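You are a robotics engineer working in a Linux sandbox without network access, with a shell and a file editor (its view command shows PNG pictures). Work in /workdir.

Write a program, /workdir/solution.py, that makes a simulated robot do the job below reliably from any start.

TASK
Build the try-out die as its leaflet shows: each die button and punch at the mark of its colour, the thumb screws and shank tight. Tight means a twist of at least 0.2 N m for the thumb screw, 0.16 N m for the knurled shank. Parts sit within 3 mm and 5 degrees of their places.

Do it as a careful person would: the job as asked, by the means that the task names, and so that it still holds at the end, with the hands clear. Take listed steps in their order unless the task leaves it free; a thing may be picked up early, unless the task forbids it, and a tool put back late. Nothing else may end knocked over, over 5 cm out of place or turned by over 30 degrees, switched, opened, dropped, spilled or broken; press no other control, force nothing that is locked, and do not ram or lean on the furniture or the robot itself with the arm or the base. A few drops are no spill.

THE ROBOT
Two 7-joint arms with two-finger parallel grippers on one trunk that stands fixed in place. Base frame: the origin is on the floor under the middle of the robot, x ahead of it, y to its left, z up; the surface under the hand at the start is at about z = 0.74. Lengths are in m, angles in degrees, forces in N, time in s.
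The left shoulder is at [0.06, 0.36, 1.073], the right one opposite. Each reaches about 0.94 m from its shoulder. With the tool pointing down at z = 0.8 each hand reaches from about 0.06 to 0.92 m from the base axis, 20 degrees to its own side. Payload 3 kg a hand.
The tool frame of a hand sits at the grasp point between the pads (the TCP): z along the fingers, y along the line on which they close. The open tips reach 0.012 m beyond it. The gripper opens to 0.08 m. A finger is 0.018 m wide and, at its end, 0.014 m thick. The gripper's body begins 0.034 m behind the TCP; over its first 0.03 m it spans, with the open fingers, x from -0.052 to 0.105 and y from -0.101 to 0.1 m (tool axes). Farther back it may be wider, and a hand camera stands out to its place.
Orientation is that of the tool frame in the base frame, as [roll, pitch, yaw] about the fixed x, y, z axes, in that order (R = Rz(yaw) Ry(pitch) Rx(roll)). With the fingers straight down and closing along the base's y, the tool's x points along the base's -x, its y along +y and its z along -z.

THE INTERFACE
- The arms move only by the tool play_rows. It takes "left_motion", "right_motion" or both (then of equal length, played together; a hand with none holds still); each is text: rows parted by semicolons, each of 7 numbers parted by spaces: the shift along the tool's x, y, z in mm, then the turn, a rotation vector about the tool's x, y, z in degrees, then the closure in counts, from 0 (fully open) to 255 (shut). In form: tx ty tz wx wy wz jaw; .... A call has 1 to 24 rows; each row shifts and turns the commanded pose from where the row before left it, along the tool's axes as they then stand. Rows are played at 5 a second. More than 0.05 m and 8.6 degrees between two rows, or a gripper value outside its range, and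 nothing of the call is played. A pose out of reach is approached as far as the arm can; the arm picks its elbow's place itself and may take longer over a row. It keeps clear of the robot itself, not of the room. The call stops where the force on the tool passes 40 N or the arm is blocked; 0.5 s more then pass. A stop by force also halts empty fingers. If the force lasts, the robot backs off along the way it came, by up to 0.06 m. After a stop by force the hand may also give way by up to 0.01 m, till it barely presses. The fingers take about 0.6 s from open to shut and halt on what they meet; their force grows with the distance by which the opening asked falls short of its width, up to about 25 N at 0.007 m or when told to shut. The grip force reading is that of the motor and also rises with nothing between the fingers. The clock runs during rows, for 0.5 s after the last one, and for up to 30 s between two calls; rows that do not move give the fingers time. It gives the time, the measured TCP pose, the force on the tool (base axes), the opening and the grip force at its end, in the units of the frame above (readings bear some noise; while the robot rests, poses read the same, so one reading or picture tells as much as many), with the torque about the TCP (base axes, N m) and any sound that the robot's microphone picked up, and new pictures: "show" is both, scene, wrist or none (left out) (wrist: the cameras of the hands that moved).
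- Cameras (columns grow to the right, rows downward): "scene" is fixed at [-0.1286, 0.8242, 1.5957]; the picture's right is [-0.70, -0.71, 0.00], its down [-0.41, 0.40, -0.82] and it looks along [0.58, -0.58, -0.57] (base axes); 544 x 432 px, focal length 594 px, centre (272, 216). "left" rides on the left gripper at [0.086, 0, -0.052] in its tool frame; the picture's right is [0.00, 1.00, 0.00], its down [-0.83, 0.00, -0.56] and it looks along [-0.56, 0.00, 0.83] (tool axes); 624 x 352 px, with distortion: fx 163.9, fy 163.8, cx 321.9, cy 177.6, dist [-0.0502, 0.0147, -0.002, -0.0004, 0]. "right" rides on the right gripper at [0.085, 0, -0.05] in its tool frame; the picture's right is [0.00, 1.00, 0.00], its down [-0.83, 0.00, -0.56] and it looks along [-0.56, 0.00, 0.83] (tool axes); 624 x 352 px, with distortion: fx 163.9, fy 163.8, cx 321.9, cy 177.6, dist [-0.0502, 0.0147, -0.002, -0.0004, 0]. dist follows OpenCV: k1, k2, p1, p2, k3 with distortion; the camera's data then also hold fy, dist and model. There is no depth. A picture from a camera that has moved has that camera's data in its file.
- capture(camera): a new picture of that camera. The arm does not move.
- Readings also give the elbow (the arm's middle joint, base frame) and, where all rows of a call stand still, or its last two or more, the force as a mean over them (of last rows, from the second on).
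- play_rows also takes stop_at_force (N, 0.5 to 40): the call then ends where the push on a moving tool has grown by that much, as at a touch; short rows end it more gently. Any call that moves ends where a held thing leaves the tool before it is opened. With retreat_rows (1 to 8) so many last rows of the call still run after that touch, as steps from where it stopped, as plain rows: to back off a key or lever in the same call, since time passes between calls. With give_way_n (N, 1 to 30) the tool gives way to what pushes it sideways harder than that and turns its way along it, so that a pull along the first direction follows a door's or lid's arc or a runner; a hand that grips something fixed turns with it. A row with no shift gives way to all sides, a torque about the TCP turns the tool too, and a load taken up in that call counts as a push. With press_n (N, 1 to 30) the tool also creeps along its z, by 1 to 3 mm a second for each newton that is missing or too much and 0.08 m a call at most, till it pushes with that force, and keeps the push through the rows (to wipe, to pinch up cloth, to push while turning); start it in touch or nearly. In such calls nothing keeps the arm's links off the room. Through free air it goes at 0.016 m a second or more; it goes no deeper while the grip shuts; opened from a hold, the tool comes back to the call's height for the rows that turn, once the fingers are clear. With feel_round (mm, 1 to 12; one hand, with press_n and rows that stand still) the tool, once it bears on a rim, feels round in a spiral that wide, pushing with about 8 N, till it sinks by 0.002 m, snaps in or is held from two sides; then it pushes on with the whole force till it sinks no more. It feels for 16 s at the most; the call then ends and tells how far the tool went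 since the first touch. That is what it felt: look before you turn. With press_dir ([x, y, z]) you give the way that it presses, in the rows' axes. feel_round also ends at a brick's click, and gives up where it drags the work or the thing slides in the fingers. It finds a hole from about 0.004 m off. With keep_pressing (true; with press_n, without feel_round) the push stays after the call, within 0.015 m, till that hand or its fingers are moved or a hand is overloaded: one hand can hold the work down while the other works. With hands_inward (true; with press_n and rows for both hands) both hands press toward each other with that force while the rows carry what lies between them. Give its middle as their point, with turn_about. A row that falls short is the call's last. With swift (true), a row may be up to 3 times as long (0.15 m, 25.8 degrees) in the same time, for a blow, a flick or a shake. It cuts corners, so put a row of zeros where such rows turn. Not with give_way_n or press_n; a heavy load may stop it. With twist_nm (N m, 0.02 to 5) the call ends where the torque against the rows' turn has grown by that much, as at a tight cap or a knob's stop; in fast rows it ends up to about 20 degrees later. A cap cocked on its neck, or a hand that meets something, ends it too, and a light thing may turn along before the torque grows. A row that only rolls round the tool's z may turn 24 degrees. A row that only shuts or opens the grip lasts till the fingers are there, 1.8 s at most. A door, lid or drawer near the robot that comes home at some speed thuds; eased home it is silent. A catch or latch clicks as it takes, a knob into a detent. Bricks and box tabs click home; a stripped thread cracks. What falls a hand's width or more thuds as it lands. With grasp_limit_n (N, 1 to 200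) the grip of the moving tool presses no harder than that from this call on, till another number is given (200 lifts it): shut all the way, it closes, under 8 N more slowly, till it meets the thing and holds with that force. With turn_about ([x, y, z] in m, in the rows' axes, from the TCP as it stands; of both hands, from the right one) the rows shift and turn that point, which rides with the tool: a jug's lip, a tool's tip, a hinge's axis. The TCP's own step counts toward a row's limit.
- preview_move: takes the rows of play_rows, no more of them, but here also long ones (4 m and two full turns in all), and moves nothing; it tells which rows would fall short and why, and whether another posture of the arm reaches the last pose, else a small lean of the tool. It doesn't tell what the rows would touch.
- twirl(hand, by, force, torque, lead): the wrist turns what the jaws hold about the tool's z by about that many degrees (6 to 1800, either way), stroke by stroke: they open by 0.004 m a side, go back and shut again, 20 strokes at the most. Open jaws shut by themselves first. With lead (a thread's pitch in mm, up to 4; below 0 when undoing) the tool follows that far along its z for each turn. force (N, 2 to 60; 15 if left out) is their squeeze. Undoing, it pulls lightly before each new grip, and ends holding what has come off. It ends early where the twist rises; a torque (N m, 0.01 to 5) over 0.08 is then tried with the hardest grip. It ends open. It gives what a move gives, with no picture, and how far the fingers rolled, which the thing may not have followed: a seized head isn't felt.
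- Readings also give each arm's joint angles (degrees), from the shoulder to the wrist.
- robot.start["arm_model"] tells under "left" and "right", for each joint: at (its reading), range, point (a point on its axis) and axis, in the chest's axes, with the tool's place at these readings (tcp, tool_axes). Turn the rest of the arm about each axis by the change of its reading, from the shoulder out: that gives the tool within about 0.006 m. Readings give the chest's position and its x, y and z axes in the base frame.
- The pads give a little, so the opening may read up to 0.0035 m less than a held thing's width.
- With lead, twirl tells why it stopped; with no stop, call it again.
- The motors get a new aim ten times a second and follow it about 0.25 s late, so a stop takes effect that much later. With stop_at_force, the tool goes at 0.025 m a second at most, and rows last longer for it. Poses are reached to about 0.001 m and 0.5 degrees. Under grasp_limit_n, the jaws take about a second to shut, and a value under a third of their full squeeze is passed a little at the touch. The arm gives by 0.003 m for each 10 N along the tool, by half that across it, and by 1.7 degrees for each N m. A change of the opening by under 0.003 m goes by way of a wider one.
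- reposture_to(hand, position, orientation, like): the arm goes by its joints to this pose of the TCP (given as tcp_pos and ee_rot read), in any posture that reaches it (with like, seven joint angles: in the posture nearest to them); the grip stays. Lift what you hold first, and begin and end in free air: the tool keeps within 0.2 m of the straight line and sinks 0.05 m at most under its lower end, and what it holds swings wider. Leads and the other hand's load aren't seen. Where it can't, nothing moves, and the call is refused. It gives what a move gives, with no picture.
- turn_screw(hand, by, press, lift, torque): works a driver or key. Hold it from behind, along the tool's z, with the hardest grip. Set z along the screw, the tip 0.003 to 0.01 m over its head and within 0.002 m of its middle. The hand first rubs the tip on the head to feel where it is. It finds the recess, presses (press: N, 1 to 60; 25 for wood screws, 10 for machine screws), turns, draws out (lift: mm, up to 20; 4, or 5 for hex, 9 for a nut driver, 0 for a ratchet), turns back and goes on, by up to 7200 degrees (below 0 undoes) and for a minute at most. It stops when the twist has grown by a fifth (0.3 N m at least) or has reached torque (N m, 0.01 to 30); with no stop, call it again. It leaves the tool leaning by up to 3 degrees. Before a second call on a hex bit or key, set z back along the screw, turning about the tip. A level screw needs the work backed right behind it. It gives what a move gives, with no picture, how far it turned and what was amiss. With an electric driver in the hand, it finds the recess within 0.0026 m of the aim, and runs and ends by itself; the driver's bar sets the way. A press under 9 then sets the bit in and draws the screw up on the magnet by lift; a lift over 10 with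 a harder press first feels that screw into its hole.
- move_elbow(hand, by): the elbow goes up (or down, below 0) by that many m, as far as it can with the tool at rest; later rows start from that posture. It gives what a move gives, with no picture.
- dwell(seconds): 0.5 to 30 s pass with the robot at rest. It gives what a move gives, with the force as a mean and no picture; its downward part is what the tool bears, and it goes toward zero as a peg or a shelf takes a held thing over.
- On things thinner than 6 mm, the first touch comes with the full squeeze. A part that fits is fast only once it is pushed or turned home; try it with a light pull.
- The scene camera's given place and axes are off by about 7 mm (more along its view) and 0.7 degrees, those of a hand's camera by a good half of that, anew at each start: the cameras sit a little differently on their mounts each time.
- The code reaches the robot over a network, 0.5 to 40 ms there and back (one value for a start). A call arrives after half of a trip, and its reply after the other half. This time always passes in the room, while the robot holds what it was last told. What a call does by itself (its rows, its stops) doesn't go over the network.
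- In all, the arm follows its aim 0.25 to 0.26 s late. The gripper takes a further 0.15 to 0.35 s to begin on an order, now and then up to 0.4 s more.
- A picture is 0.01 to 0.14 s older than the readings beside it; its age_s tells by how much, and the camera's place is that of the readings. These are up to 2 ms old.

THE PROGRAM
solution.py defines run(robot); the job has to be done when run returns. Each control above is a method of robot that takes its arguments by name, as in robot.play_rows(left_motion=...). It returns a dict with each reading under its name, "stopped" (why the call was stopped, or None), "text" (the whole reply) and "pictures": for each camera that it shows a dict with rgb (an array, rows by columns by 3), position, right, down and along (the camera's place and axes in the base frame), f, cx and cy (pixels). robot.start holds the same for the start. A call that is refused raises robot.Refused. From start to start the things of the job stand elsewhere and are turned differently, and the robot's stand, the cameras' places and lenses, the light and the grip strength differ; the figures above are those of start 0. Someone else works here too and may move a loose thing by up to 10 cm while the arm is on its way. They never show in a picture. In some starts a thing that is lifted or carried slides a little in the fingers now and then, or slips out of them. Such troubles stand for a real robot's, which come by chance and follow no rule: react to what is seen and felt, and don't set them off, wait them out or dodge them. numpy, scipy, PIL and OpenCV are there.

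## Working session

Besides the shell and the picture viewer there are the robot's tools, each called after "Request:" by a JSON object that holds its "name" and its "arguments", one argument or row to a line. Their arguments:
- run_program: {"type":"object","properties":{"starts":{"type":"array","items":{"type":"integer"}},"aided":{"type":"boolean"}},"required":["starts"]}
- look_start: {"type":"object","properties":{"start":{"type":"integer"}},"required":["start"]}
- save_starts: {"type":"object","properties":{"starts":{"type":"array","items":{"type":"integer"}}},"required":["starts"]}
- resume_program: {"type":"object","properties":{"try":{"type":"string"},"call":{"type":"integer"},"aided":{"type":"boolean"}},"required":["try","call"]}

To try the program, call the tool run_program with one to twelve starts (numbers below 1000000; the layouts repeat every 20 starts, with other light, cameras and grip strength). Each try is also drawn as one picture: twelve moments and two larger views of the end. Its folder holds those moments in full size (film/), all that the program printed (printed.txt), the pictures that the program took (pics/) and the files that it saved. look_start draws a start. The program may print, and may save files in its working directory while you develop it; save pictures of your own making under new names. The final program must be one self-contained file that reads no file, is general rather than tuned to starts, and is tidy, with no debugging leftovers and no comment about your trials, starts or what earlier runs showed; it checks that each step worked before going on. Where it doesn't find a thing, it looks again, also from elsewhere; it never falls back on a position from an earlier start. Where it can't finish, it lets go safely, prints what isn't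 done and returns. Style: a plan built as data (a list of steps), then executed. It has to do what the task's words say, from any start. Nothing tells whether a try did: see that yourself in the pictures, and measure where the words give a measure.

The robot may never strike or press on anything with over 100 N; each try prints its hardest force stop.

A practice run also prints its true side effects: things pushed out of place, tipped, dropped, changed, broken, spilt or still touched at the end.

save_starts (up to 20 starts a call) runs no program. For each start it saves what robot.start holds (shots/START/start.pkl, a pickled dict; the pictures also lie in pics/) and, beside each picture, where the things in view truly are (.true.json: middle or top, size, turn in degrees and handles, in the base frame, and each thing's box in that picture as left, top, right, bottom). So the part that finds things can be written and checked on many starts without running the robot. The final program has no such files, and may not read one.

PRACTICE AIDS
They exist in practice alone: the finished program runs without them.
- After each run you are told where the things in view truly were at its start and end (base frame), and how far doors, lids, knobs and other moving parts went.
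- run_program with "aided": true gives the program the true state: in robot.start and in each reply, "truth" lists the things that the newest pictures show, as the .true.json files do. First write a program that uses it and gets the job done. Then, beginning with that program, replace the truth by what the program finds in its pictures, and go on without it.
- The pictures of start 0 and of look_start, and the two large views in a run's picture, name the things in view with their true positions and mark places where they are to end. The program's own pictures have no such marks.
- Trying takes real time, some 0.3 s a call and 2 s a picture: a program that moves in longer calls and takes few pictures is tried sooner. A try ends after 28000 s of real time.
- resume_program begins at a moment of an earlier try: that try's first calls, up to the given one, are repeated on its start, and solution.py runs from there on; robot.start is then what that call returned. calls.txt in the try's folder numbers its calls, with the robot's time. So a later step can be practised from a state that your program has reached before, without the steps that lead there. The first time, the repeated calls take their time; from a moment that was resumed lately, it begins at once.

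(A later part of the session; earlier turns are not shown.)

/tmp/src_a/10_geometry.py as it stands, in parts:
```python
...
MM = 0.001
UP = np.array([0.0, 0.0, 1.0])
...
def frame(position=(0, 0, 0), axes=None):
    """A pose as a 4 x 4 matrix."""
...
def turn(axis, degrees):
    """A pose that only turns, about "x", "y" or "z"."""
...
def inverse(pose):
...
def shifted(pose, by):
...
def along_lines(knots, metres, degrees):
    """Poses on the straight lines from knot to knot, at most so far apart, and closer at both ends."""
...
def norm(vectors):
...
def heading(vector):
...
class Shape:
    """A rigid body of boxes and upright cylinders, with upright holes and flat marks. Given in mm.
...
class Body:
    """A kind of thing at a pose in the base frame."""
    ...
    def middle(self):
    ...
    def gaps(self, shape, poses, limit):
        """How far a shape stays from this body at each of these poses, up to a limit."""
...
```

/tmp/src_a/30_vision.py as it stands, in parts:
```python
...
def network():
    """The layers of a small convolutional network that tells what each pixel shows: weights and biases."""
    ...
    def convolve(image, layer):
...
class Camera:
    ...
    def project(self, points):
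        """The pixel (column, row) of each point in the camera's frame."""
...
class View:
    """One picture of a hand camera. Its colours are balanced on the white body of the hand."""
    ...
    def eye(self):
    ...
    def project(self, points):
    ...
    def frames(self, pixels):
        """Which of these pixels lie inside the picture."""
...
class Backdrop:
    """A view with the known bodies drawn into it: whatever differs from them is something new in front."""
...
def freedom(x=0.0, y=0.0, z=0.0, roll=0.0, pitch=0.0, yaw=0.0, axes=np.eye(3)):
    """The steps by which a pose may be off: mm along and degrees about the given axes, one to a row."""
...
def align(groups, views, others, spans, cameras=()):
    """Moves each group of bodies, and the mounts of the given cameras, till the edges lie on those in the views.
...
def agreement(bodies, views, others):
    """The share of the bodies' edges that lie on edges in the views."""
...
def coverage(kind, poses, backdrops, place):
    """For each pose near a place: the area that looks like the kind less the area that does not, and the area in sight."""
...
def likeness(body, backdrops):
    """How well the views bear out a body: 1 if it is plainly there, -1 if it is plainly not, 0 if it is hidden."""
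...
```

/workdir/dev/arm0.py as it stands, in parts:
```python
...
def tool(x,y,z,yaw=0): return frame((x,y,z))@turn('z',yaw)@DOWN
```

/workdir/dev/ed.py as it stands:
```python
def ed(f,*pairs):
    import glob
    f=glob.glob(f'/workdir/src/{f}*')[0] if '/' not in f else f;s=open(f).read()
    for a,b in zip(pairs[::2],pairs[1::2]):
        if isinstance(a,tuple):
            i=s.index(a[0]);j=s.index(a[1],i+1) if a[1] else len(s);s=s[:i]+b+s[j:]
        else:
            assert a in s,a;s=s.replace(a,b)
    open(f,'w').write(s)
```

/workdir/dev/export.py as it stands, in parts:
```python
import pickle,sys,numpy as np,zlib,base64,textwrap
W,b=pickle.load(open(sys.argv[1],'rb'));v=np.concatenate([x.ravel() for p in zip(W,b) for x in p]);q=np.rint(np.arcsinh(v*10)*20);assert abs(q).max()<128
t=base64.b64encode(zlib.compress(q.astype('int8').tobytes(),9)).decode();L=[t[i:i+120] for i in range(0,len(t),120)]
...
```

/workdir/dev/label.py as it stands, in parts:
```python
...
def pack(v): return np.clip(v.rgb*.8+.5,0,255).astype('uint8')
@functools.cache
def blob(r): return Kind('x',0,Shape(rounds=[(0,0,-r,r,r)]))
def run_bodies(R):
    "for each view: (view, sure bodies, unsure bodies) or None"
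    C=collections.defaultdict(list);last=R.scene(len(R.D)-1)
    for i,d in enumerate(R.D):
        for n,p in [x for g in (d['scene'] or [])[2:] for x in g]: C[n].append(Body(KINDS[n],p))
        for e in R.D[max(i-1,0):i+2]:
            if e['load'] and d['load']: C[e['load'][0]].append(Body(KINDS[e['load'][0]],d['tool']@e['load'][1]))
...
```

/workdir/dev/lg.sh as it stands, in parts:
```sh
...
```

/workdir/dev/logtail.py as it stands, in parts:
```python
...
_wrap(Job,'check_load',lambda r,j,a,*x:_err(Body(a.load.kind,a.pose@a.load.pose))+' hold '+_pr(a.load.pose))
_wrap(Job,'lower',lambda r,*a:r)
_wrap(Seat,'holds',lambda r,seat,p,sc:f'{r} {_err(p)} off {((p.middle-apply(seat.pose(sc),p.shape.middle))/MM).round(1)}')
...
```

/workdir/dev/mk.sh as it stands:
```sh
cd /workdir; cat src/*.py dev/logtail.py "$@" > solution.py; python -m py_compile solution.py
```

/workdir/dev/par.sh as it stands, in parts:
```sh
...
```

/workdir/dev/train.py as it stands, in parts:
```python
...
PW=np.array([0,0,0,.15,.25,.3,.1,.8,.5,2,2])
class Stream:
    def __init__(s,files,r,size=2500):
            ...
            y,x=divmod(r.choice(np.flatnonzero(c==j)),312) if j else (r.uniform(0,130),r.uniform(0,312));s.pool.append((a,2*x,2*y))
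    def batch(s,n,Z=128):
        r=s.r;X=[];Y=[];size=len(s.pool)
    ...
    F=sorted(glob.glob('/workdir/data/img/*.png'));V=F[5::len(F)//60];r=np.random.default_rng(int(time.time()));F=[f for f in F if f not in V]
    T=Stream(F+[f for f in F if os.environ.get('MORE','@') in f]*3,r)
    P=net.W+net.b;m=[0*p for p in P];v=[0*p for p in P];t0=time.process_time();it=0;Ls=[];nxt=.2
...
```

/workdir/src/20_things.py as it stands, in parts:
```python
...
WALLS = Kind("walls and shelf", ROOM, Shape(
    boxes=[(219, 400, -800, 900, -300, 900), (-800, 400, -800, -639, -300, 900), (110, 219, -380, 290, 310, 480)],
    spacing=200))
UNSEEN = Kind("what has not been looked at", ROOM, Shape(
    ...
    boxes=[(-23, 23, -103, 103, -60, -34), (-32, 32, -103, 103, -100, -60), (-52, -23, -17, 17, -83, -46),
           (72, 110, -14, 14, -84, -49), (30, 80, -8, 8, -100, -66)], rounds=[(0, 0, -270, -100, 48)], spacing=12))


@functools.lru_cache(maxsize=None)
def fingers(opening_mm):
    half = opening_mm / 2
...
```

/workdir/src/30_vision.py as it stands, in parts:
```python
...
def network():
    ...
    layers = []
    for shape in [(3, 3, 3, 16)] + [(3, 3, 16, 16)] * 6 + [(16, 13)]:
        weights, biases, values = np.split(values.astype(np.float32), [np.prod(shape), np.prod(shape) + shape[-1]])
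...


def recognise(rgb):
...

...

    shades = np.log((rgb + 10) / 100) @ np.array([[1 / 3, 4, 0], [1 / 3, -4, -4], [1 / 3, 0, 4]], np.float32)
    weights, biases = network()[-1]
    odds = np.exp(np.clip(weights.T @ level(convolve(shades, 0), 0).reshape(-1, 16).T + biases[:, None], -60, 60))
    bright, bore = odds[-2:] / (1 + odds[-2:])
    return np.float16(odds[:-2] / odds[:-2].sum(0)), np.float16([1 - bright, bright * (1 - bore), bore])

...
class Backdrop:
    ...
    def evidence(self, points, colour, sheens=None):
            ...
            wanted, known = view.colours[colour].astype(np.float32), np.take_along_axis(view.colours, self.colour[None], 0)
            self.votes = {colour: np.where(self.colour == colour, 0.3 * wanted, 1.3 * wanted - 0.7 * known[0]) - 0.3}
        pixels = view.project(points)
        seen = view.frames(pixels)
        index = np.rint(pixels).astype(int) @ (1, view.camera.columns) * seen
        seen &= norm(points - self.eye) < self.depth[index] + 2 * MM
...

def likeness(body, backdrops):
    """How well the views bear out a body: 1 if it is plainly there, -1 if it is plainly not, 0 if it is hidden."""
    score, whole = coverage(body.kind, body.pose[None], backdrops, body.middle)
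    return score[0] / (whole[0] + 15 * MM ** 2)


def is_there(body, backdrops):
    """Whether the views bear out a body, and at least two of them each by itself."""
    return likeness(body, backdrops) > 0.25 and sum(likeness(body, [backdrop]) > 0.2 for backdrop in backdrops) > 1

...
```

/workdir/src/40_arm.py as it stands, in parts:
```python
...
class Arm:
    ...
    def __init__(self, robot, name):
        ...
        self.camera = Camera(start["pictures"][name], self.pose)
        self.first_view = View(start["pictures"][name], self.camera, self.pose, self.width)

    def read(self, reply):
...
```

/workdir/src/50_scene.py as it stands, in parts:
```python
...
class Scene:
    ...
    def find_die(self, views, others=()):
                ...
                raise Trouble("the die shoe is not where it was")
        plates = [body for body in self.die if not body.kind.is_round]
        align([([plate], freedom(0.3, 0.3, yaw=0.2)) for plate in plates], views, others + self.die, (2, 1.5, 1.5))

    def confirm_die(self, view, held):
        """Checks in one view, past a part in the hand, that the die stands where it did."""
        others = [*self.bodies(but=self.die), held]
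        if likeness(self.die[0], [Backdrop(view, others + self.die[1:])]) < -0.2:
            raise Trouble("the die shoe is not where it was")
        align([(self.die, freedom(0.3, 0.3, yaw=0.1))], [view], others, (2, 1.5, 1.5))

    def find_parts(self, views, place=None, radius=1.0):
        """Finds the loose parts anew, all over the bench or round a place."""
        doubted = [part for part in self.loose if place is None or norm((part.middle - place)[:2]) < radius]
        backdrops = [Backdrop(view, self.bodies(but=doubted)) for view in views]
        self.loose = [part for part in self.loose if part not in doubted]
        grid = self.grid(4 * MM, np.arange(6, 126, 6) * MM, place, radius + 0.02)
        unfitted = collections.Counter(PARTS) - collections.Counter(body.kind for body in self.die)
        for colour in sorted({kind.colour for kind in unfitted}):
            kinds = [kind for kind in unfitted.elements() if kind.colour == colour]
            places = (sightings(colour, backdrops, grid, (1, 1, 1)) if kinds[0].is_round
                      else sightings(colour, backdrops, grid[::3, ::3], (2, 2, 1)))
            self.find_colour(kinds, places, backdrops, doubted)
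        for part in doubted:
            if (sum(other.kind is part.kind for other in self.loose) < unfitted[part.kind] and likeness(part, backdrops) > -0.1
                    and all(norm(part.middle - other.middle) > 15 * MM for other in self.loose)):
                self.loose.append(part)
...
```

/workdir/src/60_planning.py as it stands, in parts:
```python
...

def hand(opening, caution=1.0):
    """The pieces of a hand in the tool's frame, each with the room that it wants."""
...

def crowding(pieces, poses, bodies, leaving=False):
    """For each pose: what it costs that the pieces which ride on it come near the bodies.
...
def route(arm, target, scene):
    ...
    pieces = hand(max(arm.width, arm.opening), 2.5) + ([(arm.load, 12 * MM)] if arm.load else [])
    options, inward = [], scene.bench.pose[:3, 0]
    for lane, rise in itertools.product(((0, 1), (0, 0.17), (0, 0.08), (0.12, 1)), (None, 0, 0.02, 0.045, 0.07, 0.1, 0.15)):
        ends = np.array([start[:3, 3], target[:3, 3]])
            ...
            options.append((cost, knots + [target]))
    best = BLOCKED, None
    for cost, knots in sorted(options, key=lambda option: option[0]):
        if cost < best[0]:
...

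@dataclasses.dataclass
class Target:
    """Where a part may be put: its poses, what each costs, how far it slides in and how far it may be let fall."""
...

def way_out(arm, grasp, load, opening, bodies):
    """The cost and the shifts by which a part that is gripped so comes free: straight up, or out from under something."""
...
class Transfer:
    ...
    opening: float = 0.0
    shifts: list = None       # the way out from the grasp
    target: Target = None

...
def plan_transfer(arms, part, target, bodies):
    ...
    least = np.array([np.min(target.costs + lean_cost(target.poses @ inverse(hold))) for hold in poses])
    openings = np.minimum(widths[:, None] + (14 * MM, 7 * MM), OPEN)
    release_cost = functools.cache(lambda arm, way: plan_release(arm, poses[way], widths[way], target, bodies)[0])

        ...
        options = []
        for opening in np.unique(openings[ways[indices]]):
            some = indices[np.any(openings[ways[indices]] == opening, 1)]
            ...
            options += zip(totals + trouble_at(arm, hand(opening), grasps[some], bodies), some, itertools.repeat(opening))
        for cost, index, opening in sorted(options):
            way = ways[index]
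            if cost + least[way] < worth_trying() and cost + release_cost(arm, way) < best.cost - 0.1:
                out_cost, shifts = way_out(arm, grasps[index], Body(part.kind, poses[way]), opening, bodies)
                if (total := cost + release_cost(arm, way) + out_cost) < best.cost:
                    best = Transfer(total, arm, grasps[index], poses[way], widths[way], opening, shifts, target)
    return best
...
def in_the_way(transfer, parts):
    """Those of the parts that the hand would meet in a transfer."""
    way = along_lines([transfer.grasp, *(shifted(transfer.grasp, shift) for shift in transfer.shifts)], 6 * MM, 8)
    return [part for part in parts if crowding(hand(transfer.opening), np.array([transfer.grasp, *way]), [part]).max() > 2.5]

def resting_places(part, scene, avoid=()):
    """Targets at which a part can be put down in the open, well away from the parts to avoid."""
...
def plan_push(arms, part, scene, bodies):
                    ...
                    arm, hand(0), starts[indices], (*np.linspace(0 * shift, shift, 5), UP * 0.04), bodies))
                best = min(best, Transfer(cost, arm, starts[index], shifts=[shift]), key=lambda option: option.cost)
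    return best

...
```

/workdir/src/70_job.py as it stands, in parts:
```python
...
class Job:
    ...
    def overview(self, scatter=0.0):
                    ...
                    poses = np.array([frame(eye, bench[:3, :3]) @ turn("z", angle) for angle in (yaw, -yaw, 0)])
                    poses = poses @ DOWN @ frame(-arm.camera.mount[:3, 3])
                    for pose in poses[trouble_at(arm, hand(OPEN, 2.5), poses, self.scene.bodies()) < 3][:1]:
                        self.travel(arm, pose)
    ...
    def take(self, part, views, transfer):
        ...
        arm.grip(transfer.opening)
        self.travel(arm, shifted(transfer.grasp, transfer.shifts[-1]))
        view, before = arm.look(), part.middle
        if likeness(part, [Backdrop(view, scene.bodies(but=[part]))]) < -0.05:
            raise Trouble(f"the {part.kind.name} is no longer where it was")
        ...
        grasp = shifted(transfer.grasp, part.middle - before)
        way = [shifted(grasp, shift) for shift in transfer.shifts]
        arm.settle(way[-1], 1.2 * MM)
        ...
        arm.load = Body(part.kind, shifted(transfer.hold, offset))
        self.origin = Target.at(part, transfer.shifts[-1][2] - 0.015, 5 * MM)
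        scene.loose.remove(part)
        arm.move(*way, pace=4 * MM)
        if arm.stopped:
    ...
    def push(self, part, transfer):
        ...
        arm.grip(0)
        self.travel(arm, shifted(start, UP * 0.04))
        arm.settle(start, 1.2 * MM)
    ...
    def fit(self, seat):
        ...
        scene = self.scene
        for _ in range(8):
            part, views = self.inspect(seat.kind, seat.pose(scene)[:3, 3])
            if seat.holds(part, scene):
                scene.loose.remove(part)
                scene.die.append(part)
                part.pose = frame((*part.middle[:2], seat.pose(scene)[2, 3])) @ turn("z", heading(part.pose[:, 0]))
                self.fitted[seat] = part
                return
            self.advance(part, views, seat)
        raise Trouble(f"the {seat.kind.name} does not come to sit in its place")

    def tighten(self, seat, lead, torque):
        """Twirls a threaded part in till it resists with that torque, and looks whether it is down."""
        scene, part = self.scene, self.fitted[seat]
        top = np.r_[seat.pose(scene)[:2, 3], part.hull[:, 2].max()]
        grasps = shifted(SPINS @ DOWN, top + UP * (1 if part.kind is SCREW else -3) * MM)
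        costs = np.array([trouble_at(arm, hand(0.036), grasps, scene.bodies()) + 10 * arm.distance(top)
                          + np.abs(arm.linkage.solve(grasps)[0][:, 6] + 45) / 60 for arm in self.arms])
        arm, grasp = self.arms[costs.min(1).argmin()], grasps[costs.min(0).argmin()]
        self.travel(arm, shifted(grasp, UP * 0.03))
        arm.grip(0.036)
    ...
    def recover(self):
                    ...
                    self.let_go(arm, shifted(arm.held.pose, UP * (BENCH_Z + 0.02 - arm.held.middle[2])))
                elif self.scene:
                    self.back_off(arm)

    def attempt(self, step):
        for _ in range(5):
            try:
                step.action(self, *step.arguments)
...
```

```bash
cd /workdir; cat > /tmp/e.py <<'E'
from ed import ed
ed('30',"[(3, 3, 3, 16)] + [(3, 3, 16, 16)] * 6 + [(16, 13)]","[(3, 3, 12, 24)] + [(3, 3, 24, 24)] * 6 + [(24, 13)]",
("    weights, biases = network()[-1]\n","    bright, bore ="),
'''    quarters = np.concatenate([shades[i::2, j::2] for i, j in np.ndindex(2, 2)], -1)
    weights, biases = network()[-1]
    verdicts = np.moveaxis(level(convolve(quarters, 0), 0) @ weights + biases, -1, 0)
    odds = np.exp([cv2.resize(np.clip(verdict, -60, 60), rgb.shape[1::-1]).ravel() for verdict in verdicts])
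''')
ed('20',"(110, 219, -380, 290, 310, 480)],\n    spacing=200))","(80, 219, -325, 325, 395, 600),\n           (130, 219, 225, 275, 320, 395), (130, 219, -275, -225, 320, 395)], spacing=100))",
"rounds=[(0, 0, -270, -100, 48)]","rounds=[(0, 0, -290, -100, 48)]",
("@functools.lru_cache(maxsize=None)\ndef fingers",None),
'''@functools.cache
def fingers(opening_mm, closing_mm=0):
    """The fingers at an opening, with the space that they sweep as they close by so much."""
    inner, outer = (opening_mm - closing_mm) / 2, opening_mm / 2
    return Kind("fingers", ROOM, Shape(
        boxes=[(-9, 9, inner, outer + 14, -7, 12), (-11, 11, inner + 6, outer + 25, -34, -7),
               (-9, 9, -outer - 14, -inner, -7, 12), (-11, 11, -outer - 25, -inner - 6, -34, -7)], spacing=5))
''')
ed('40',"        self.first_view = View(start[\"pictures\"][name], self.camera, self.pose, self.width)\n","")
E
PYTHONPATH=dev python /tmp/e.py; grep -n first_view src/*.py dev/*.py | head -3; cat dev/p2.py; sleep 500; tail -2 /tmp/train_d.txt
```

```text
dev/d1.py:4:    bench=find_bench([a.first_view for a in arms]);print('bench',bench[:2,3],heading(bench[:,0]))
dev/t1.py:6:    b=find_bench([a.first_view for a in arms]);print(n,b[:2,3],heading(b[:,0]).round(1),end='; ')
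dev/t5.py:8:    backs=[Backdrop(a.first_view,[]) for a in arms.values()]
# kinematic dry run of the plan; N or N:seed (one part dropped at random)
exec(open('/workdir/dev/p1.py').read().split("\nif __name__")[0])
recognise=lambda rgb:(None,None)
class Dry(Job):
    def __init__(s,arms,S): s.arms,s.scene,s.fitted,s.o=arms,S,{},[]
    def inspect(s,kind,near): return min((p for p in s.scene.loose if p.kind is kind),key=lambda p:norm(p.middle-near)),[]
    def take(s,part,views,T): s.T,s.part,s.tilt=T,part,part.tilt;s.scene.loose.remove(part)
    def put(s,arm,place):
        T=s.T;c,g,f=plan_release(arm,T.hold,T.width,T.target,s.scene.bodies());goal=T.target.poses[g];seat=isinstance(place,Seat)
        arm.pose=shifted(T.grasp,T.shifts[-1]);arm.joints=arm.linkage.solve([arm.pose])[0][0];arm.width=T.width;arm.opening=0;arm.load=Body(s.part.kind,T.hold);bad=''
        try: route(arm,shifted(goal,UP*(T.target.slide+.015))@inverse(T.hold),s.scene)
        except Trouble: bad=' NOROUTE'
        if T.cost>7 or not seat or bad: s.o.append(f"{short(s.part.kind)}{' T%.0f'%s.tilt*int(s.tilt>5)} {arm.name[0]}{T.cost:.0f} w{T.width/MM:.0f} L{lean(T.grasp):.0f}/{lean(goal@inverse(T.hold)):.0f}"+(f' f{f/MM:.0f}' if seat else f' >{(goal[:3,3]/MM).round().astype(int)} T{angle_between(goal[:3,2],UP):.0f}')+bad)
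        s.scene.loose.append(Body(s.part.kind,goal))
    def push(s,part,T):
        st,sh=T.grasp,T.shifts[0];s.o.append(f'PUSH {short(part.kind)} {(sh[:2]/MM).round()} L{lean(st):.0f}');part.pose=shifted(part.pose,sh-unit(sh)*.004)
if __name__=='__main__':
 for n in map(int,sys.argv[1:]):
    arms,S,o=dragged(n);J=Dry(arms,S);T0=time.process_time()
    for seat in SEATS+[SHANK_SEAT]:
        try: J.fit(seat)
        except Trouble as e:
            J.o.append('FAIL '+str(e));pickle.dump([[(b.kind.name,b.pose) for b in g] for g in (S.die,S.loose)],open(f'/tmp/fail{n}.pkl','wb'));p=J.inspect(seat.kind,seat.pose(S)[:3,3])[0];S.loose.remove(p);S.die.append(Body(seat.kind,seat.pose(S)))
    print(n,len(o),(S.die[0].pose[:2,3]/MM).round(),'%.0fs'%(time.process_time()-T0),' | '.join(J.o),flush=True)
57925 0.184 rec 98 99 98 98 94 94 99 99 99 97 94 prec 99 99 99 99 90 94 94 94 92 81 77
72716 0.156 rec 99 99 99 98 92 96 99 99 100 98 95 prec 99 99 100 99 95 97 98 96 94 82 79
```

```bash
cd /workdir; export OMP_NUM_THREADS=1; python dev/export.py data/d.net; time sh dev/par.sh t9.py
```

```text
34189 313 0.2134763
0 21s 
1 19s 
2 23s 
3 21s 
4 19s 
5 19s silver punch e[-0.  -3.6 -1.8] dT8 T9
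6 22s 
7 22s 
8 19s silver punch e[-0.1  0.3  2.5] dT6 T100
9 22s 
10 23s 
11 25s brass collar e[-0.6  1.  -1.5] dT40 T40; MISS knurled shank [544. 122. 760.] T0; extra knurled shank [681. 114. 772.] T0
12 21s 
13 22s 
14 25s 
15 21s 
16 21s MISS silver die button [526. 275. 750.] T0; extra silver die button [720. 340. 778.] T0
17 22s thumb screw e[1.  0.8 2.8] dT10 T73
18 21s 
19 25s 
real	4m10.159s
user	7m48.396s
sys	0m15.499s
```

```bash
cd /workdir; export OMP_NUM_THREADS=1; cat > dev/t11.py <<'E'
# replays the close inspections of an aided run: RUN_START[_view]
exec(open('/workdir/dev/rl.py').read())
import re
def groups(r,s):
    L=open(f'/workdir/runs/{int(r):03d}_start{s}/log.txt').read().split('\n');V=[];name=None
    for l in L:
        if m:=re.search(r'\. view (\d+)',l): V.append(int(m[1]))
        if m:=re.search(r'holds (\w+) ([a-z ]+) \[(.*?)\]',l): yield V[-3:],KINDS[m[2]],np.array(m[3].split(),float)*MM,m[1]
def judge(sc,truth,place,kind):
    o=[];T=[t for t in truth if t['name'] in KINDS and t['name']!='die shoe']
    for p in sc.loose:
        if norm((p.middle-place)[:2])>.12 or p.kind is SHANK: continue
        c=[t for t in T if t['name']==p.kind.name]
        if not c: continue
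        t=min(c,key=lambda t:norm(p.middle-t['centre']));e=(p.middle-t['centre'])/MM;main=p.kind is kind and norm(p.middle-place)<.02;dt=min(abs(p.tilt-t['tilt']),abs(180-p.tilt-t['tilt']) if p.kind.ends_alike else 999)
        if norm(e)>(1.5 if main else 5) or dt>(4 if main else 20): o.append(f"{'*'*int(main)}{p.kind.name} e{e.round(1)} T{p.tilt:.0f}/{t['tilt']}")
    return o
if __name__=='__main__':
  for n in sys.argv[1:]:
    r,s,*only=n.split('_');R=Run(r,s);t0=time.process_time();k=0
    for V,kind,pos,held in groups(r,s):
        if only and str(V[-1]) not in only: continue
        sc=R.scene(V[0]);views=[R.view(i) for i in V];ex=min((p for p in sc.loose if p.kind is kind),key=lambda p:norm(p.pose[:3,3]-pos));known=list(sc.loose);truth=max((v.d['truth'] or [] for v in views),key=len)
        if not only and held=='False' and ex.tilt<3 and kind.colour not in(SILVER,BLACK,STEEL): continue
        sc.find_parts(views,ex.middle,.12);k+=1;o=judge(sc,truth,ex.middle,kind)
        new=[p for p in sc.loose if p.kind is kind and p not in known and norm(p.middle-ex.middle)<.04]
        if not new: o.append('NOT FOUND')
        elif kind is SHANK and norm(new[0].middle-ex.middle)>.0015: o.append('shank '+str((new[0].middle-ex.middle)/MM))
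        lost=collections.Counter(p.kind.name for p in known)-collections.Counter(p.kind.name for p in sc.loose)
        if lost: o.append('lost '+str(list(lost)))
        if o: print(n,V[-1],kind.name,held,'|',*o,flush=True)
    print(n,k,'%.0fs'%(time.process_time()-t0))
E
time sh dev/par.sh t11.py 16_38 16_39 16_31 16_26 16_34 16_21
```

```text
16_38 45 silver die button True | *silver die button e[-0.4  0.1  6. ] T89/0
16_38 126 black punch True | NOT FOUND lost ['black punch']
16_38 129 silver punch False | *silver punch e[-0.4 -0.3  1.5] T89/87
16_38 156 thumb screw False | *thumb screw e[-0.6 -0.7 -1.3] T0/0
16_38 177 knurled shank True | shank [ 0.32 -0.49 -2.97]
16_38 27 63s
16_39 27 gold die button True | thumb screw e[ 7.5 -4.5 -0.8] T25/0
16_39 30 black die button False | silver punch e[5.2 0.4 0.3] T0/0
16_39 186 black punch True | NOT FOUND lost ['black punch']
16_39 240 knurled shank True | shank [ 0.35 -0.18 -3.  ]
16_39 24 60s
16_31 184 die spring True | *die spring e[0.3 0.6 4.4] T0/0
16_31 193 die spring True | *die spring e[-0.4  1.3  3.3] T0/0
16_31 19 49s
16_26 93 die spring True | *die spring e[-0.   0.4  4.2] T0/0
16_26 24 67s
16_34 54 brass collar True | thumb screw e[ 0.5  6.  -1. ] T28/0
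16_34 12 37s
16_21 8 26s
real	2m40.220s
user	5m2.824s
sys	0m1.616s
```

```bash
cd /workdir; export OMP_NUM_THREADS=1; (for n in 16_38 16_39 16_31 16_26 16_34 16_21; do python dev/label.py $n; done > /tmp/lab.txt 2>&1 &) ; cat > /tmp/a.py <<'E'
exec(open('/workdir/dev/t11.py').read().split("if __name__")[0])
ims=[]
for s in (38,39,31,26):
  R=Run(16,s)
  for V,kind,pos,held in groups(16,s):
    if held!='True' or kind.colour==GOLD: continue
    sc=R.scene(V[0]);views=[R.view(i) for i in V];ex=min((p for p in sc.loose if p.kind is kind),key=lambda p:norm(p.pose[:3,3]-pos));O=sc.bodies(but=[ex]);B=[Backdrop(v,O) for v in views]
    c=[];a=[]
    for h in (0,2,4,6,9):
        b=Body(kind,shifted(ex.pose,UP*h*MM));align([([b],freedom(.5,.5,yaw=.3))],views,O,(2,1.5,1.5));c.append(coverage(kind,b.pose[None],B,ex.middle)[0][0]*1e6);a.append(agreement([b],views,O))
    print(s,V[-1],kind.name,'%.2f'%likeness(ex,B),np.round(c).astype(int),np.round(np.array(a)*100).astype(int))
    if (s,V[-1]) in ((38,45),(38,126),(39,186),(31,184)): ims+=strip(views,ex.sight,3,40,3)
cv2.imwrite('/tmp/a.png',grid(ims,6))
E
python /tmp/a.py
```

```text
38 36 black die button 0.72 [213 234 215 175 118] [51 48 28 31 23]
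38 45 silver die button 0.58 [175 184 164 135 104] [49 57 35 35 32]
38 72 guide plate 0.91 [4083 4086 3857 3781 3606] [65 44 27 26 25]
38 81 die spring 0.61 [246 255 248 220 188] [36 32 27 31 27]
38 90 die spring 0.64 [252 261 250 241 222] [60 57 47 49 47]
38 99 punch plate 0.81 [3682 3742 3426 3100 2890] [55 41 28 19 20]
38 126 black punch -0.89 [-278 -297 -314 -330 -368] [37 39 31 26 30]
38 135 silver punch 0.70 [228 222 197 162 119] [42 40 35 32 37]
38 144 top plate 0.90 [3862 3969 3979 3697 3647] [66 44 29 26 17]
38 153 thumb screw 0.83 [611 617 595 565 497] [53 50 31 27 27]
38 162 thumb screw 0.87 [643 655 639 597 508] [57 51 37 29 24]
38 177 knurled shank 0.59 [503 523 518 506 455] [62 55 43 41 37]
39 36 black die button 0.72 [216 226 191 146 103] [52 43 30 32 31]
39 45 silver die button 0.62 [184 183 148 118  74] [70 44 40 38 34]
39 141 guide plate 0.82 [3828 3852 3961 4017 3745] [63 36 24 22 27]
39 150 die spring 0.51 [200 217 210 203 183] [55 53 43 44 41]
39 159 die spring 0.65 [261 272 263 248 231] [69 52 51 45 43]
39 168 punch plate 0.89 [4046 4140 3869 3665 3428] [63 37 19 17 19]
39 186 black punch -0.88 [-284 -300 -311 -328 -351] [33 38 37 29 26]
39 195 silver punch 0.65 [207 217 212 200 172] [34 48 29 28 31]
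39 204 top plate 0.93 [3776 3880 3896 3928 3659] [73 49 27 25 29]
39 213 thumb screw 0.83 [609 609 583 529 456] [56 49 30 21 22]
39 222 thumb screw 0.68 [491 499 491 475 429] [56 48 32 27 22]
39 240 knurled shank 0.56 [475 481 464 437 375] [54 46 39 35 31]
31 39 black die button 0.68 [205 226 211 172 119] [45 57 36 34 35]
31 48 silver die button 0.56 [175 152 121  97  52] [61 38 40 37 34]
31 175 guide plate 0.55 [2472 2469 2389 2306 2238] [69 43 24 22 30]
31 184 die spring 0.67 [265 286 273 262 246] [47 52 44 39 35]
31 193 die spring 0.65 [313 336 343 318 284] [62 62 48 52 49]
31 202 punch plate 0.90 [4229 4299 4213 4160 3501] [65 48 31 22 23]
26 42 black die button 0.77 [219 234 225 204 156] [44 58 38 38 37]
26 57 silver die button 0.63 [174 178 165 147 118] [52 69 50 44 43]
26 84 guide plate 0.69 [3597 3566 3492 3365 3256] [70 46 28 24 23]
26 93 die spring 0.59 [250 277 277 275 254] [60 67 56 54 51]
26 102 die spring 0.34 [145 159 161 160 147] [49 59 46 40 44]
26 111 punch plate 0.84 [4181 4226 4045 3516 3063] [54 38 25 21 20]
```

View /tmp/a.png

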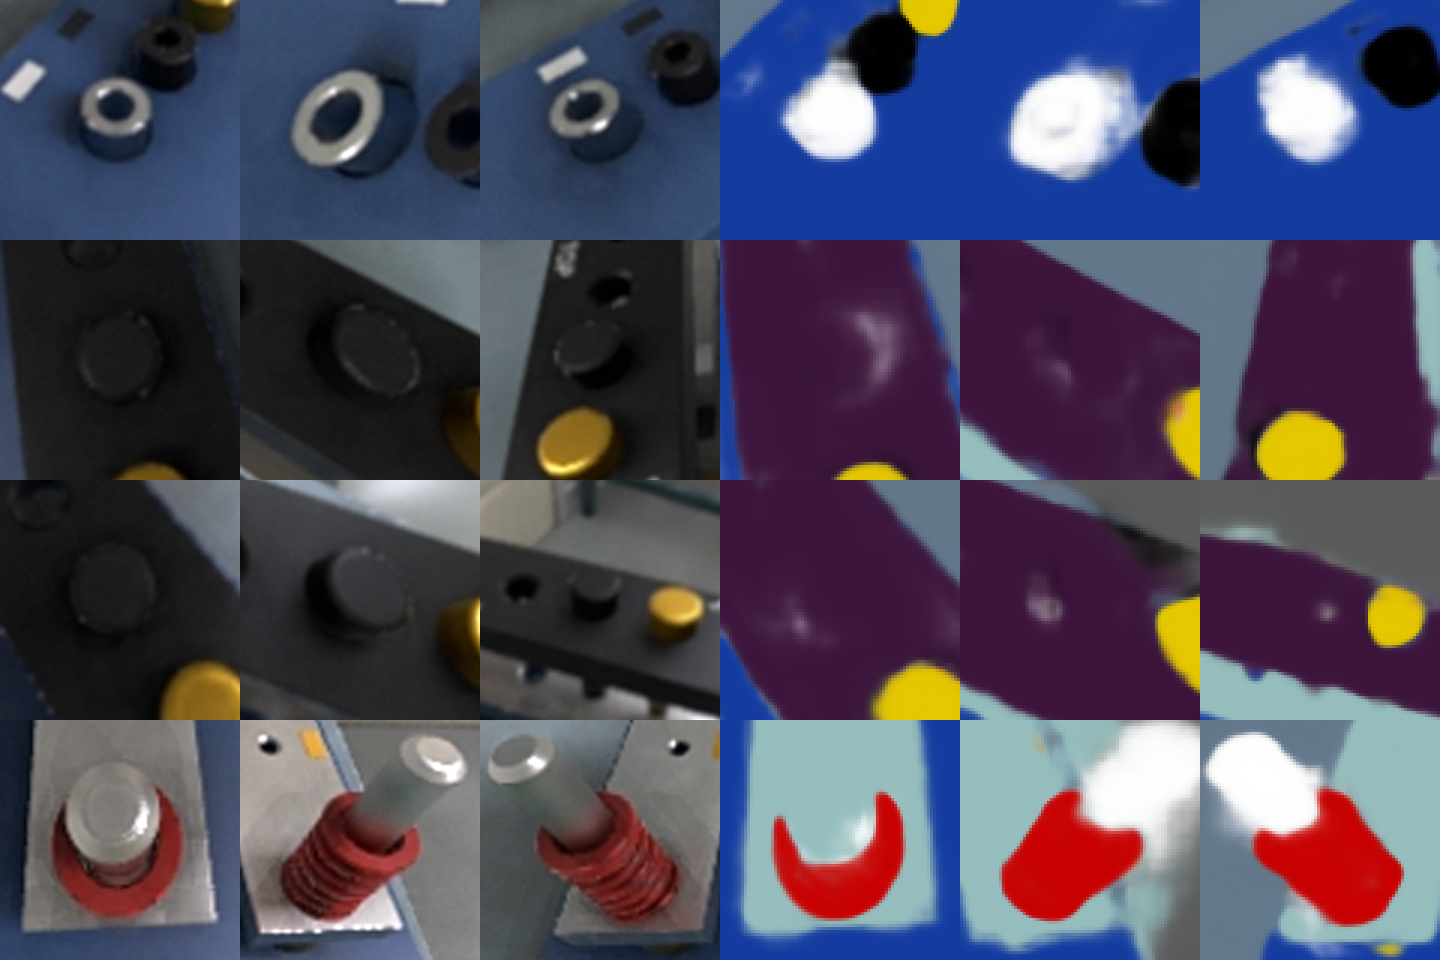

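```bash
cd /workdir; cat > /tmp/e.py <<'E'
from ed import ed
ed('30',("            self.votes = {colour: np.where","        pixels = view.project(points)\n        seen = view.frames(pixels)\n        index"),
'''            easily_missed = (self.colour == DARK) & (colour == BLACK)
            votes = 1.3 * wanted + np.where(easily_missed, 0.3, -0.7) * known[0]
            self.votes = {colour: np.float32(np.where(self.colour == colour, 0.3 * wanted, votes) - 0.3)}
''',
("def likeness(body","def is_there"),
'''def likeness(bodies, backdrops):
    """How well the views bear out these bodies: 1 if they are plainly there, -1 if plainly not, 0 if hidden."""
    score, whole = np.sum([coverage(body.kind, body.pose[None], backdrops, body.middle) for body in bodies], (0, 2))
    return score / (whole + 15 * MM ** 2)


''',
"likeness(body, backdrops) > 0.25 and sum(likeness(body, [backdrop])","likeness([body], backdrops) > 0.25 and sum(likeness([body], [backdrop])")
ed('50',"likeness(part, backdrops)","likeness([part], backdrops)",
("        others = [*self.bodies(but=self.die), held]\n","    def find_parts"),
'''        plates = [body for body in self.die if not body.kind.is_round]
        others = [*self.bodies(but=self.die), held]
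        areas = [coverage(plate.kind, plate.pose[None], [Backdrop(view, [*self.bodies(but=[plate]), held])], plate.middle)
                 for plate in plates]
        score, whole = np.sum(areas, (0, 2))
        if score < -0.2 * whole - 150 * MM ** 2:
            raise Trouble("the die shoe is not where it was")
        align([(self.die, freedom(0.3, 0.3, yaw=0.1))], [view], others, (2, 1.5, 1.5))

    def went_down(self, part, views):
        """Whether a part that was let go is where it is expected, neither gone nor stuck higher up."""
        others = self.bodies(but=[part])
        backdrops = [Backdrop(view, others) for view in views]

        def merit(height):
            trial = Body(part.kind, shifted(part.pose, UP * height * MM))
            align([([trial], freedom(0.5, 0.5, yaw=0.3))], views, others, (2, 1.5, 1.5))
            area = coverage(part.kind, trial.pose[None], backdrops, part.middle)[0][0]
            return max(area, 0) * agreement([trial], views, others)

        align([([part], freedom(0.3, 0.3, yaw=0.2))], views, others, (2, 1.5, 1.5))
        return (likeness([part], backdrops) > (-0.15 if part.kind.colour == BLACK else 0.15)
                and max(map(merit, (6, 8, 11, 15, 20))) < 1.05 * max(map(merit, (0, 2))) + 15 * MM ** 2)

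''')
ed('30',("def likeness(bodies","def is_there"),
'''def likeness(body, backdrops):
    """How well the views bear out a body: 1 if it is plainly there, -1 if it is plainly not, 0 if it is hidden."""
    score, whole = coverage(body.kind, body.pose[None], backdrops, body.middle)
    return score[0] / (whole[0] + 15 * MM ** 2)


''',"likeness([body]","likeness(body")
ed('50',"likeness([part]","likeness(part")
ed('60',("def hand(opening","def crowding"),
'''def hand(opening, caution=1.0, closing=0.0):
    """The pieces of a hand in the tool's frame, each with the room that it wants."""
    jaws = fingers(round(opening / MM), round(closing / MM))
    return [(Body(jaws, np.eye(4)), 5 * MM * caution), (Body(PALM, np.eye(4)), 10 * MM * caution)]


''',
("    options, inward = [], scene.bench.pose[:3, 0]\n","    best = BLOCKED, None\n"),
'''    options, inward, direct = [], scene.bench.pose[:3, 0], np.array([start[:3, 3], target[:3, 3]])
    depths, level = np.maximum(scene.from_front_edge(direct), 0), direct * (1, 1, 0) + UP * direct[:, 2].max()
    usual = [ends + np.outer(np.clip(depths, *lane) - depths, inward)
             for lane in ((0, 1), (0, 0.17), (0, 0.08), (0.12, 1))
             for ends in [direct] + [level + UP * rise for rise in (0, 0.02, 0.045, 0.07, 0.1, 0.15)]]
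    swerves = DICE.uniform((-0.25, -0.12, 0), (0.04, 0.12, 0.2), (150, 2, 3)) @ scene.bench.pose[:3, :3].T
    for extra, ends in [(0, ends) for ends in usual] + [(12, direct + swerve) for swerve in swerves]:
        cost = extra + 5 * norm(np.diff([direct[0], *ends, direct[1]], axis=0)).sum()
        if arm.load:
            cost += 10 * (ends[:, 2].mean() - BENCH_Z)
            cost += 300 * norm(ends[1] - ends[0]) * np.maximum(0.12 - scene.from_front_edge(ends), 0).mean()
        if all(abs(cost - option[0]) > 1e-6 for option in options):
            knots = [frame(place, tool[:3, :3]) for place, tool in zip(ends[0] + shares * (ends[1] - ends[0]), tools)]
            options.append((cost, knots + [target]))
''',
("def way_out(","@dataclasses.dataclass\nclass Transfer"),
'''def sweep(pose, shifts):
    """Poses on the way from a pose through these shifts from it."""
    return np.array([pose, *along_lines([pose, *(shifted(pose, shift) for shift in shifts)], 6 * MM, 8)])


def ways_in_and_out(arm, grasp, load, opening, bodies):
    """The cost, and the shifts from a grasp by which the open hand comes and by which it leaves with the part.

    The way is straight up where that is clear, else out from under what is over it.
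    """
    resting = Body(load.kind, grasp @ load.pose)
    near = [body for body in bodies if body.gaps(resting.shape, resting.pose[None], 0.02)[0] < 0.02]
    heights = np.arange(0.03, 0.1, 0.01)
    lifted = crowding([(load, 10 * MM)], np.array([shifted(grasp, UP * height) for height in heights]), near)
    rise = UP * heights[np.argmin(lifted + 20 * heights)]
    directions = (turn("z", heading(grasp[:3, 1])) @ SPINS[::3])[:, :3, 0]
    sideways = [UP * 5 * MM + direction * run for run in (0.015, 0.035, 0.06) for direction in directions]
    for cost, way_out in [(0, [rise])] + [(1 + 20 * norm(side), [UP * 5 * MM, side, side + rise]) for side in sideways]:
        poses = sweep(grasp, way_out)
        poses[:, 2, 3] = np.maximum(poses[:, 2, 3], grasp[2, 3] + 4 * MM)
        if (all(body.movable or body.gaps(load.shape, poses @ load.pose, MM).min() > -1.5 * MM for body in bodies)
                and crowding(hand(opening), poses, bodies).max() < BLOCKED):
            for way_in in [rise], way_out:
                if crowding(hand(opening), sweep(grasp, way_in), [resting, *bodies]).max() < BLOCKED:
                    return cost + trouble_at(arm, hand(opening), poses[-1:], bodies)[0], way_in, way_out
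    return BLOCKED, [], []


''',
"    shifts: list = None       # the way out from the grasp\n","    way_in: list = None       # shifts from the grasp, the nearest first\n    way_out: list = None\n",
"    openings = np.minimum(widths[:, None] + (14 * MM, 7 * MM), OPEN)\n","",
("        for opening in np.unique(openings","        for cost, index, opening in sorted"),
'''        for width, (closing, extra) in itertools.product(np.unique(widths[ways[indices]]), ((14 * MM, 0), (7 * MM, 0.8))):
            some = indices[widths[ways[indices]] == width]
            totals = costs[some] + extra + trouble_at(arm, hand(width + closing, 1, closing), grasps[some], bodies)
            options += zip(totals, some, itertools.repeat(width + closing))
''',
"out_cost, shifts = way_out(arm,","lift_cost, *paths = ways_in_and_out(arm,","+ out_cost)","+ lift_cost)","opening, shifts, target)","opening, *paths, target)",
("    way = along_lines([transfer.grasp","def resting_places"),
'''    poses = np.concatenate([sweep(transfer.grasp, shifts) for shifts in (transfer.way_in, transfer.way_out)])
    pieces = hand(transfer.opening, 1, transfer.opening - transfer.width)
    return [part for part in parts if crowding(pieces, poses, [part]).max() > 2.5]


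''',
"                best = min(best, Transfer(cost, arm, starts[index], shifts=[shift]), key=lambda option: option.cost)\n",
"                if cost < best.cost:\n                    best = Transfer(cost, arm, starts[index], way_in=[UP * 0.04], way_out=[shift])\n")
ed('70',"shifted(transfer.grasp, transfer.shifts[-1]))","shifted(transfer.grasp, transfer.way_in[-1]))","for shift in transfer.shifts]","for shift in transfer.way_in]",
"transfer.shifts[-1][2]","transfer.way_out[-1][2]","arm.move(*way, pace=4 * MM)","arm.move(*(shifted(grasp, shift) for shift in transfer.way_out), pace=4 * MM)",
"transfer.grasp, transfer.shifts\n","transfer.grasp, transfer.way_out\n","self.travel(arm, shifted(start, UP * 0.04))","self.travel(arm, shifted(start, transfer.way_in[-1]))",
"                    poses = poses @ DOWN @ frame(-arm.camera.mount[:3, 3])\n","                    poses = np.concatenate([poses, shifted(poses, UP * 0.04)]) @ DOWN @ frame(-arm.camera.mount[:3, 3])\n",
("        for _ in range(8):\n            part, views = self.inspect","    def tighten"),
'''        for _ in range(8):
            part, views = self.inspect(seat.kind, seat.pose(scene)[:3, 3])
            if not seat.holds(part, scene):
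                self.advance(part, views, seat)
                part = scene.loose[-1]
                if part.kind is not seat.kind or not seat.holds(part, scene):
                    continue
                views = self.look_at(part.sight)
                scene.find_die(views)
                part.pose = seat.pose(scene) @ turn("z", heading((inverse(seat.pose(scene)) @ part.pose)[:, 0]))
                if not scene.went_down(part, views):
                    continue
            scene.loose.remove(part)
            scene.die.append(part)
            part.pose = frame((*part.middle[:2], seat.pose(scene)[2, 3])) @ turn("z", heading(part.pose[:, 0]))
            self.fitted[seat] = part
            return
        raise Trouble(f"the {seat.kind.name} does not come to sit in its place")

''',
"                elif self.scene:\n                    self.back_off(arm)\n",
"""                elif self.scene:
                    self.back_off(arm)
        with calm:
            if self.scene and self.scene.die:
                self.scene.find_die(self.look_at(self.scene.die[0].sight, 2))
""")
ed('dev/logtail.py',"T.shifts[-1]","T.way_out[-1]","T.shifts[0]","T.way_out[0]","_wrap(Job,'lower'","_wrap(Scene,'went_down',lambda r,s,p,v:f'{r} {_err(p)}')\n_wrap(Job,'lower'")
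ed('dev/p2.py',"T.shifts","T.way_out")
E
PYTHONPATH=dev python /tmp/e.py; grep -n "shifts" dev/p1.py dev/why.py; cat /tmp/lab.txt; cat dev/why.py; sh dev/lg.sh 016 31 1500 1600 q | head
```

```text
dev/p1.py:22:            c,g,f=plan_release(T.arm,T.hold,T.width,T.target,B);return f"{T.arm.name[0]}{T.cost:.0f}({c:.0f}) L{lean(T.grasp):.0f}/{lean(T.target.poses[g]@inverse(T.hold)):.0f} f{f/MM:.0f}"+(' side' if len(T.shifts)>1 else '')
16_38 181 181
16_39 244 244
16_31 222 222
16_26 165 165
16_34 133 133
16_21 62 62
exec(open('/workdir/dev/p2.py').read().split("\nif __name__")[0])
def why(arms,S,part):
    I=inverse(S.fixtures[0 if part.kind.is_round else 1].pose);d=lambda g:f'{short(g.kind)} {(apply(I,[g.middle])[0]/MM).round()}'+(str((I@g.pose)[:3,2*g.kind.is_round]) if g.tilt>5 or not g.kind.is_round else '')
    print(d(part),pr(part.pose),'near',[d(g) for g in S.loose+S.die if g is not part and norm(g.middle-part.middle)<.125 and (g.hull[:,2].max()>.785 or norm(g.middle-part.middle)<.05)])
    turns=likenesses(part.kind)
    if part.kind.is_round and 3<part.tilt<177: turns=turn("z",heading(part.pose[2]))@np.concatenate([turns,turns@turn("z",7.5)])
    P,W,C=holds(part.kind);G=(part.pose@turns[:,None]@inverse(P)).reshape(-1,4,4);w=np.tile(W,len(turns));ok=(lean_cost(G)<9)&(np.abs(G[:,2,1])<.6)
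    for x in np.unique(w):
        g=G[ok&(w==x)];h=hand(x+.007);n=[len(g)];g=g[crowding(h,g,S.bodies(but=S.loose))<99];n+=[len(g)]
        if len(g): g=g[np.min([strain(a,g,S.bodies()) for a in arms],0)<99];n+=[len(g)]
        if len(g): g=g[crowding(h,g,S.bodies(but=[part]))<99];n+=[len(g)]
        print('  w',x,'all/fixed/reach/loose',n,[round(lean(p)) for p in g[:8]])
if __name__=='__main__':
  for n,k in ((1,COLLAR),(6,PUNCHES[0]),(9,SPRING),(17,SCREW),(18,PUNCHES[0]),(19,PUNCH_PLATE)):
    arms,S,o=dragged(n);print(n,end=' ');why(arms,S,max((p for p in S.loose if p.kind is k),key=lambda p:p.tilt))
1503.8 lower True
1519.3 plan_transfer gold punch [723.5 194.2 757.4] y-81.6 t87.7 err [0.1 0.2 0.6] trueT 87 BLOCKED
1519.3 plan_transfer gold punch [723.5 194.2 757.4] y-81.6 t87.7 err [0.1 0.2 0.6] trueT 87 BLOCKED
1519.3 plan_transfer gold punch [723.5 194.2 757.4] y-81.6 t87.7 err [0.1 0.2 0.6] trueT 87 BLOCKED
1519.3 plan_transfer gold punch [723.5 194.2 757.4] y-81.6 t87.7 err [0.1 0.2 0.6] trueT 87 BLOCKED
1519.3 plan_transfer gold punch [723.5 194.2 757.4] y-81.6 t87.7 err [0.1 0.2 0.6] trueT 87 BLOCKED
1519.3 plan_transfer gold punch [723.5 194.2 757.4] y-81.6 t87.7 err [0.1 0.2 0.6] trueT 87 BLOCKED
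1519.3 plan_push 100.0
1519.3 plan_push 100.0
1519.3 PRINT fit the gold punch: the gold punch can neither be gripped nor pushed free
```

```bash
cd /workdir; export OMP_NUM_THREADS=1; cat > /tmp/e.py <<'E'
from ed import ed
ed('dev/p1.py',"T.shifts","T.way_out")
ed('dev/train.py',"    def batch(s,n,Z=128):","        h=np.flatnonzero(hard(c))\n        for _ in range(2*(len(h)>25)): y,x=divmod(r.choice(h),312);s.pool.append((a,2*x,2*y))\n    def batch(s,n,Z=128):",
"class Stream:","def hard(c): return (c==9)&(cv2.dilate((c==5).astype('uint8'),np.ones((5,5)))>0)\nclass Stream:",
"    T=Stream(F+","    H=[f for f in F if '/r' in f[14:] and hard(cv2.imread(f,-1)[::2,::2,3]&15).sum()>40];print(len(F),len(H),flush=True)\n    T=Stream(F+H*4+")
E
PYTHONPATH=dev python /tmp/e.py; (nohup python dev/train.py e 24 1 3000 0.0015 data/d.net > /tmp/train_e.txt 2>&1 &); cat > /tmp/a.py <<'E'
exec(open('/workdir/dev/rl.py').read())
R=Run(16,21);d=R.X[0];arm=R.arm(d);sc=R.scene(d);t=time.time();print([pr(k) for k in route(arm,d['target'],sc)[::6]],time.time()-t)
R=Run(16,31);i=[i for i,d in enumerate(R.D) if d['t']>1520][0];sc=R.scene(i);p=[p for p in sc.loose if p.kind is PUNCHES[0]][0]
I=inverse(sc.fixtures[0].pose);print(pr(sc.fixtures[0].pose),[(q.kind.name,pr(I@q.pose),(I@q.pose)[:3,2]) for q in sc.loose if norm(q.middle-p.middle)<.15])
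cv2.imwrite('/tmp/a.png',grid([overlay(R.view(j),[p],2,p.middle,110) for j in (i-3,i-2,i-1)],3))
v=R.view(208);sc=R.scene(208);sc.confirm_die(v,R.arm(208).held)
E
python /tmp/a.py
```

```text
['[825.4 216.8 829.9] y-59.9 t179.5', '[726.5 216.6 829.9] y-135.0 t180.0'] 0.5286726951599121
[654.8 138.1 740. ] y0.0 t0.0 [('thumb screw', '[-23.2 -89.2  13.9] y-11.3 t0.0', array([0., 0., 1.])), ('gold punch', '[68.6 56.1 17.4] y-128.5 t87.7', array([-0.62, -0.78,  0.04])), ('knurled shank', '[ 26.1 -24.1  11.9] y3.1 t0.0', array([0., 0., 1.])), ('silver punch', '[145.8  85.9   0.1] y9.8 t0.0', array([0., 0., 1.])), ('black punch', '[ 56.5 -73.   11.8] y25.3 t0.0', array([0., 0., 1.]))]
```

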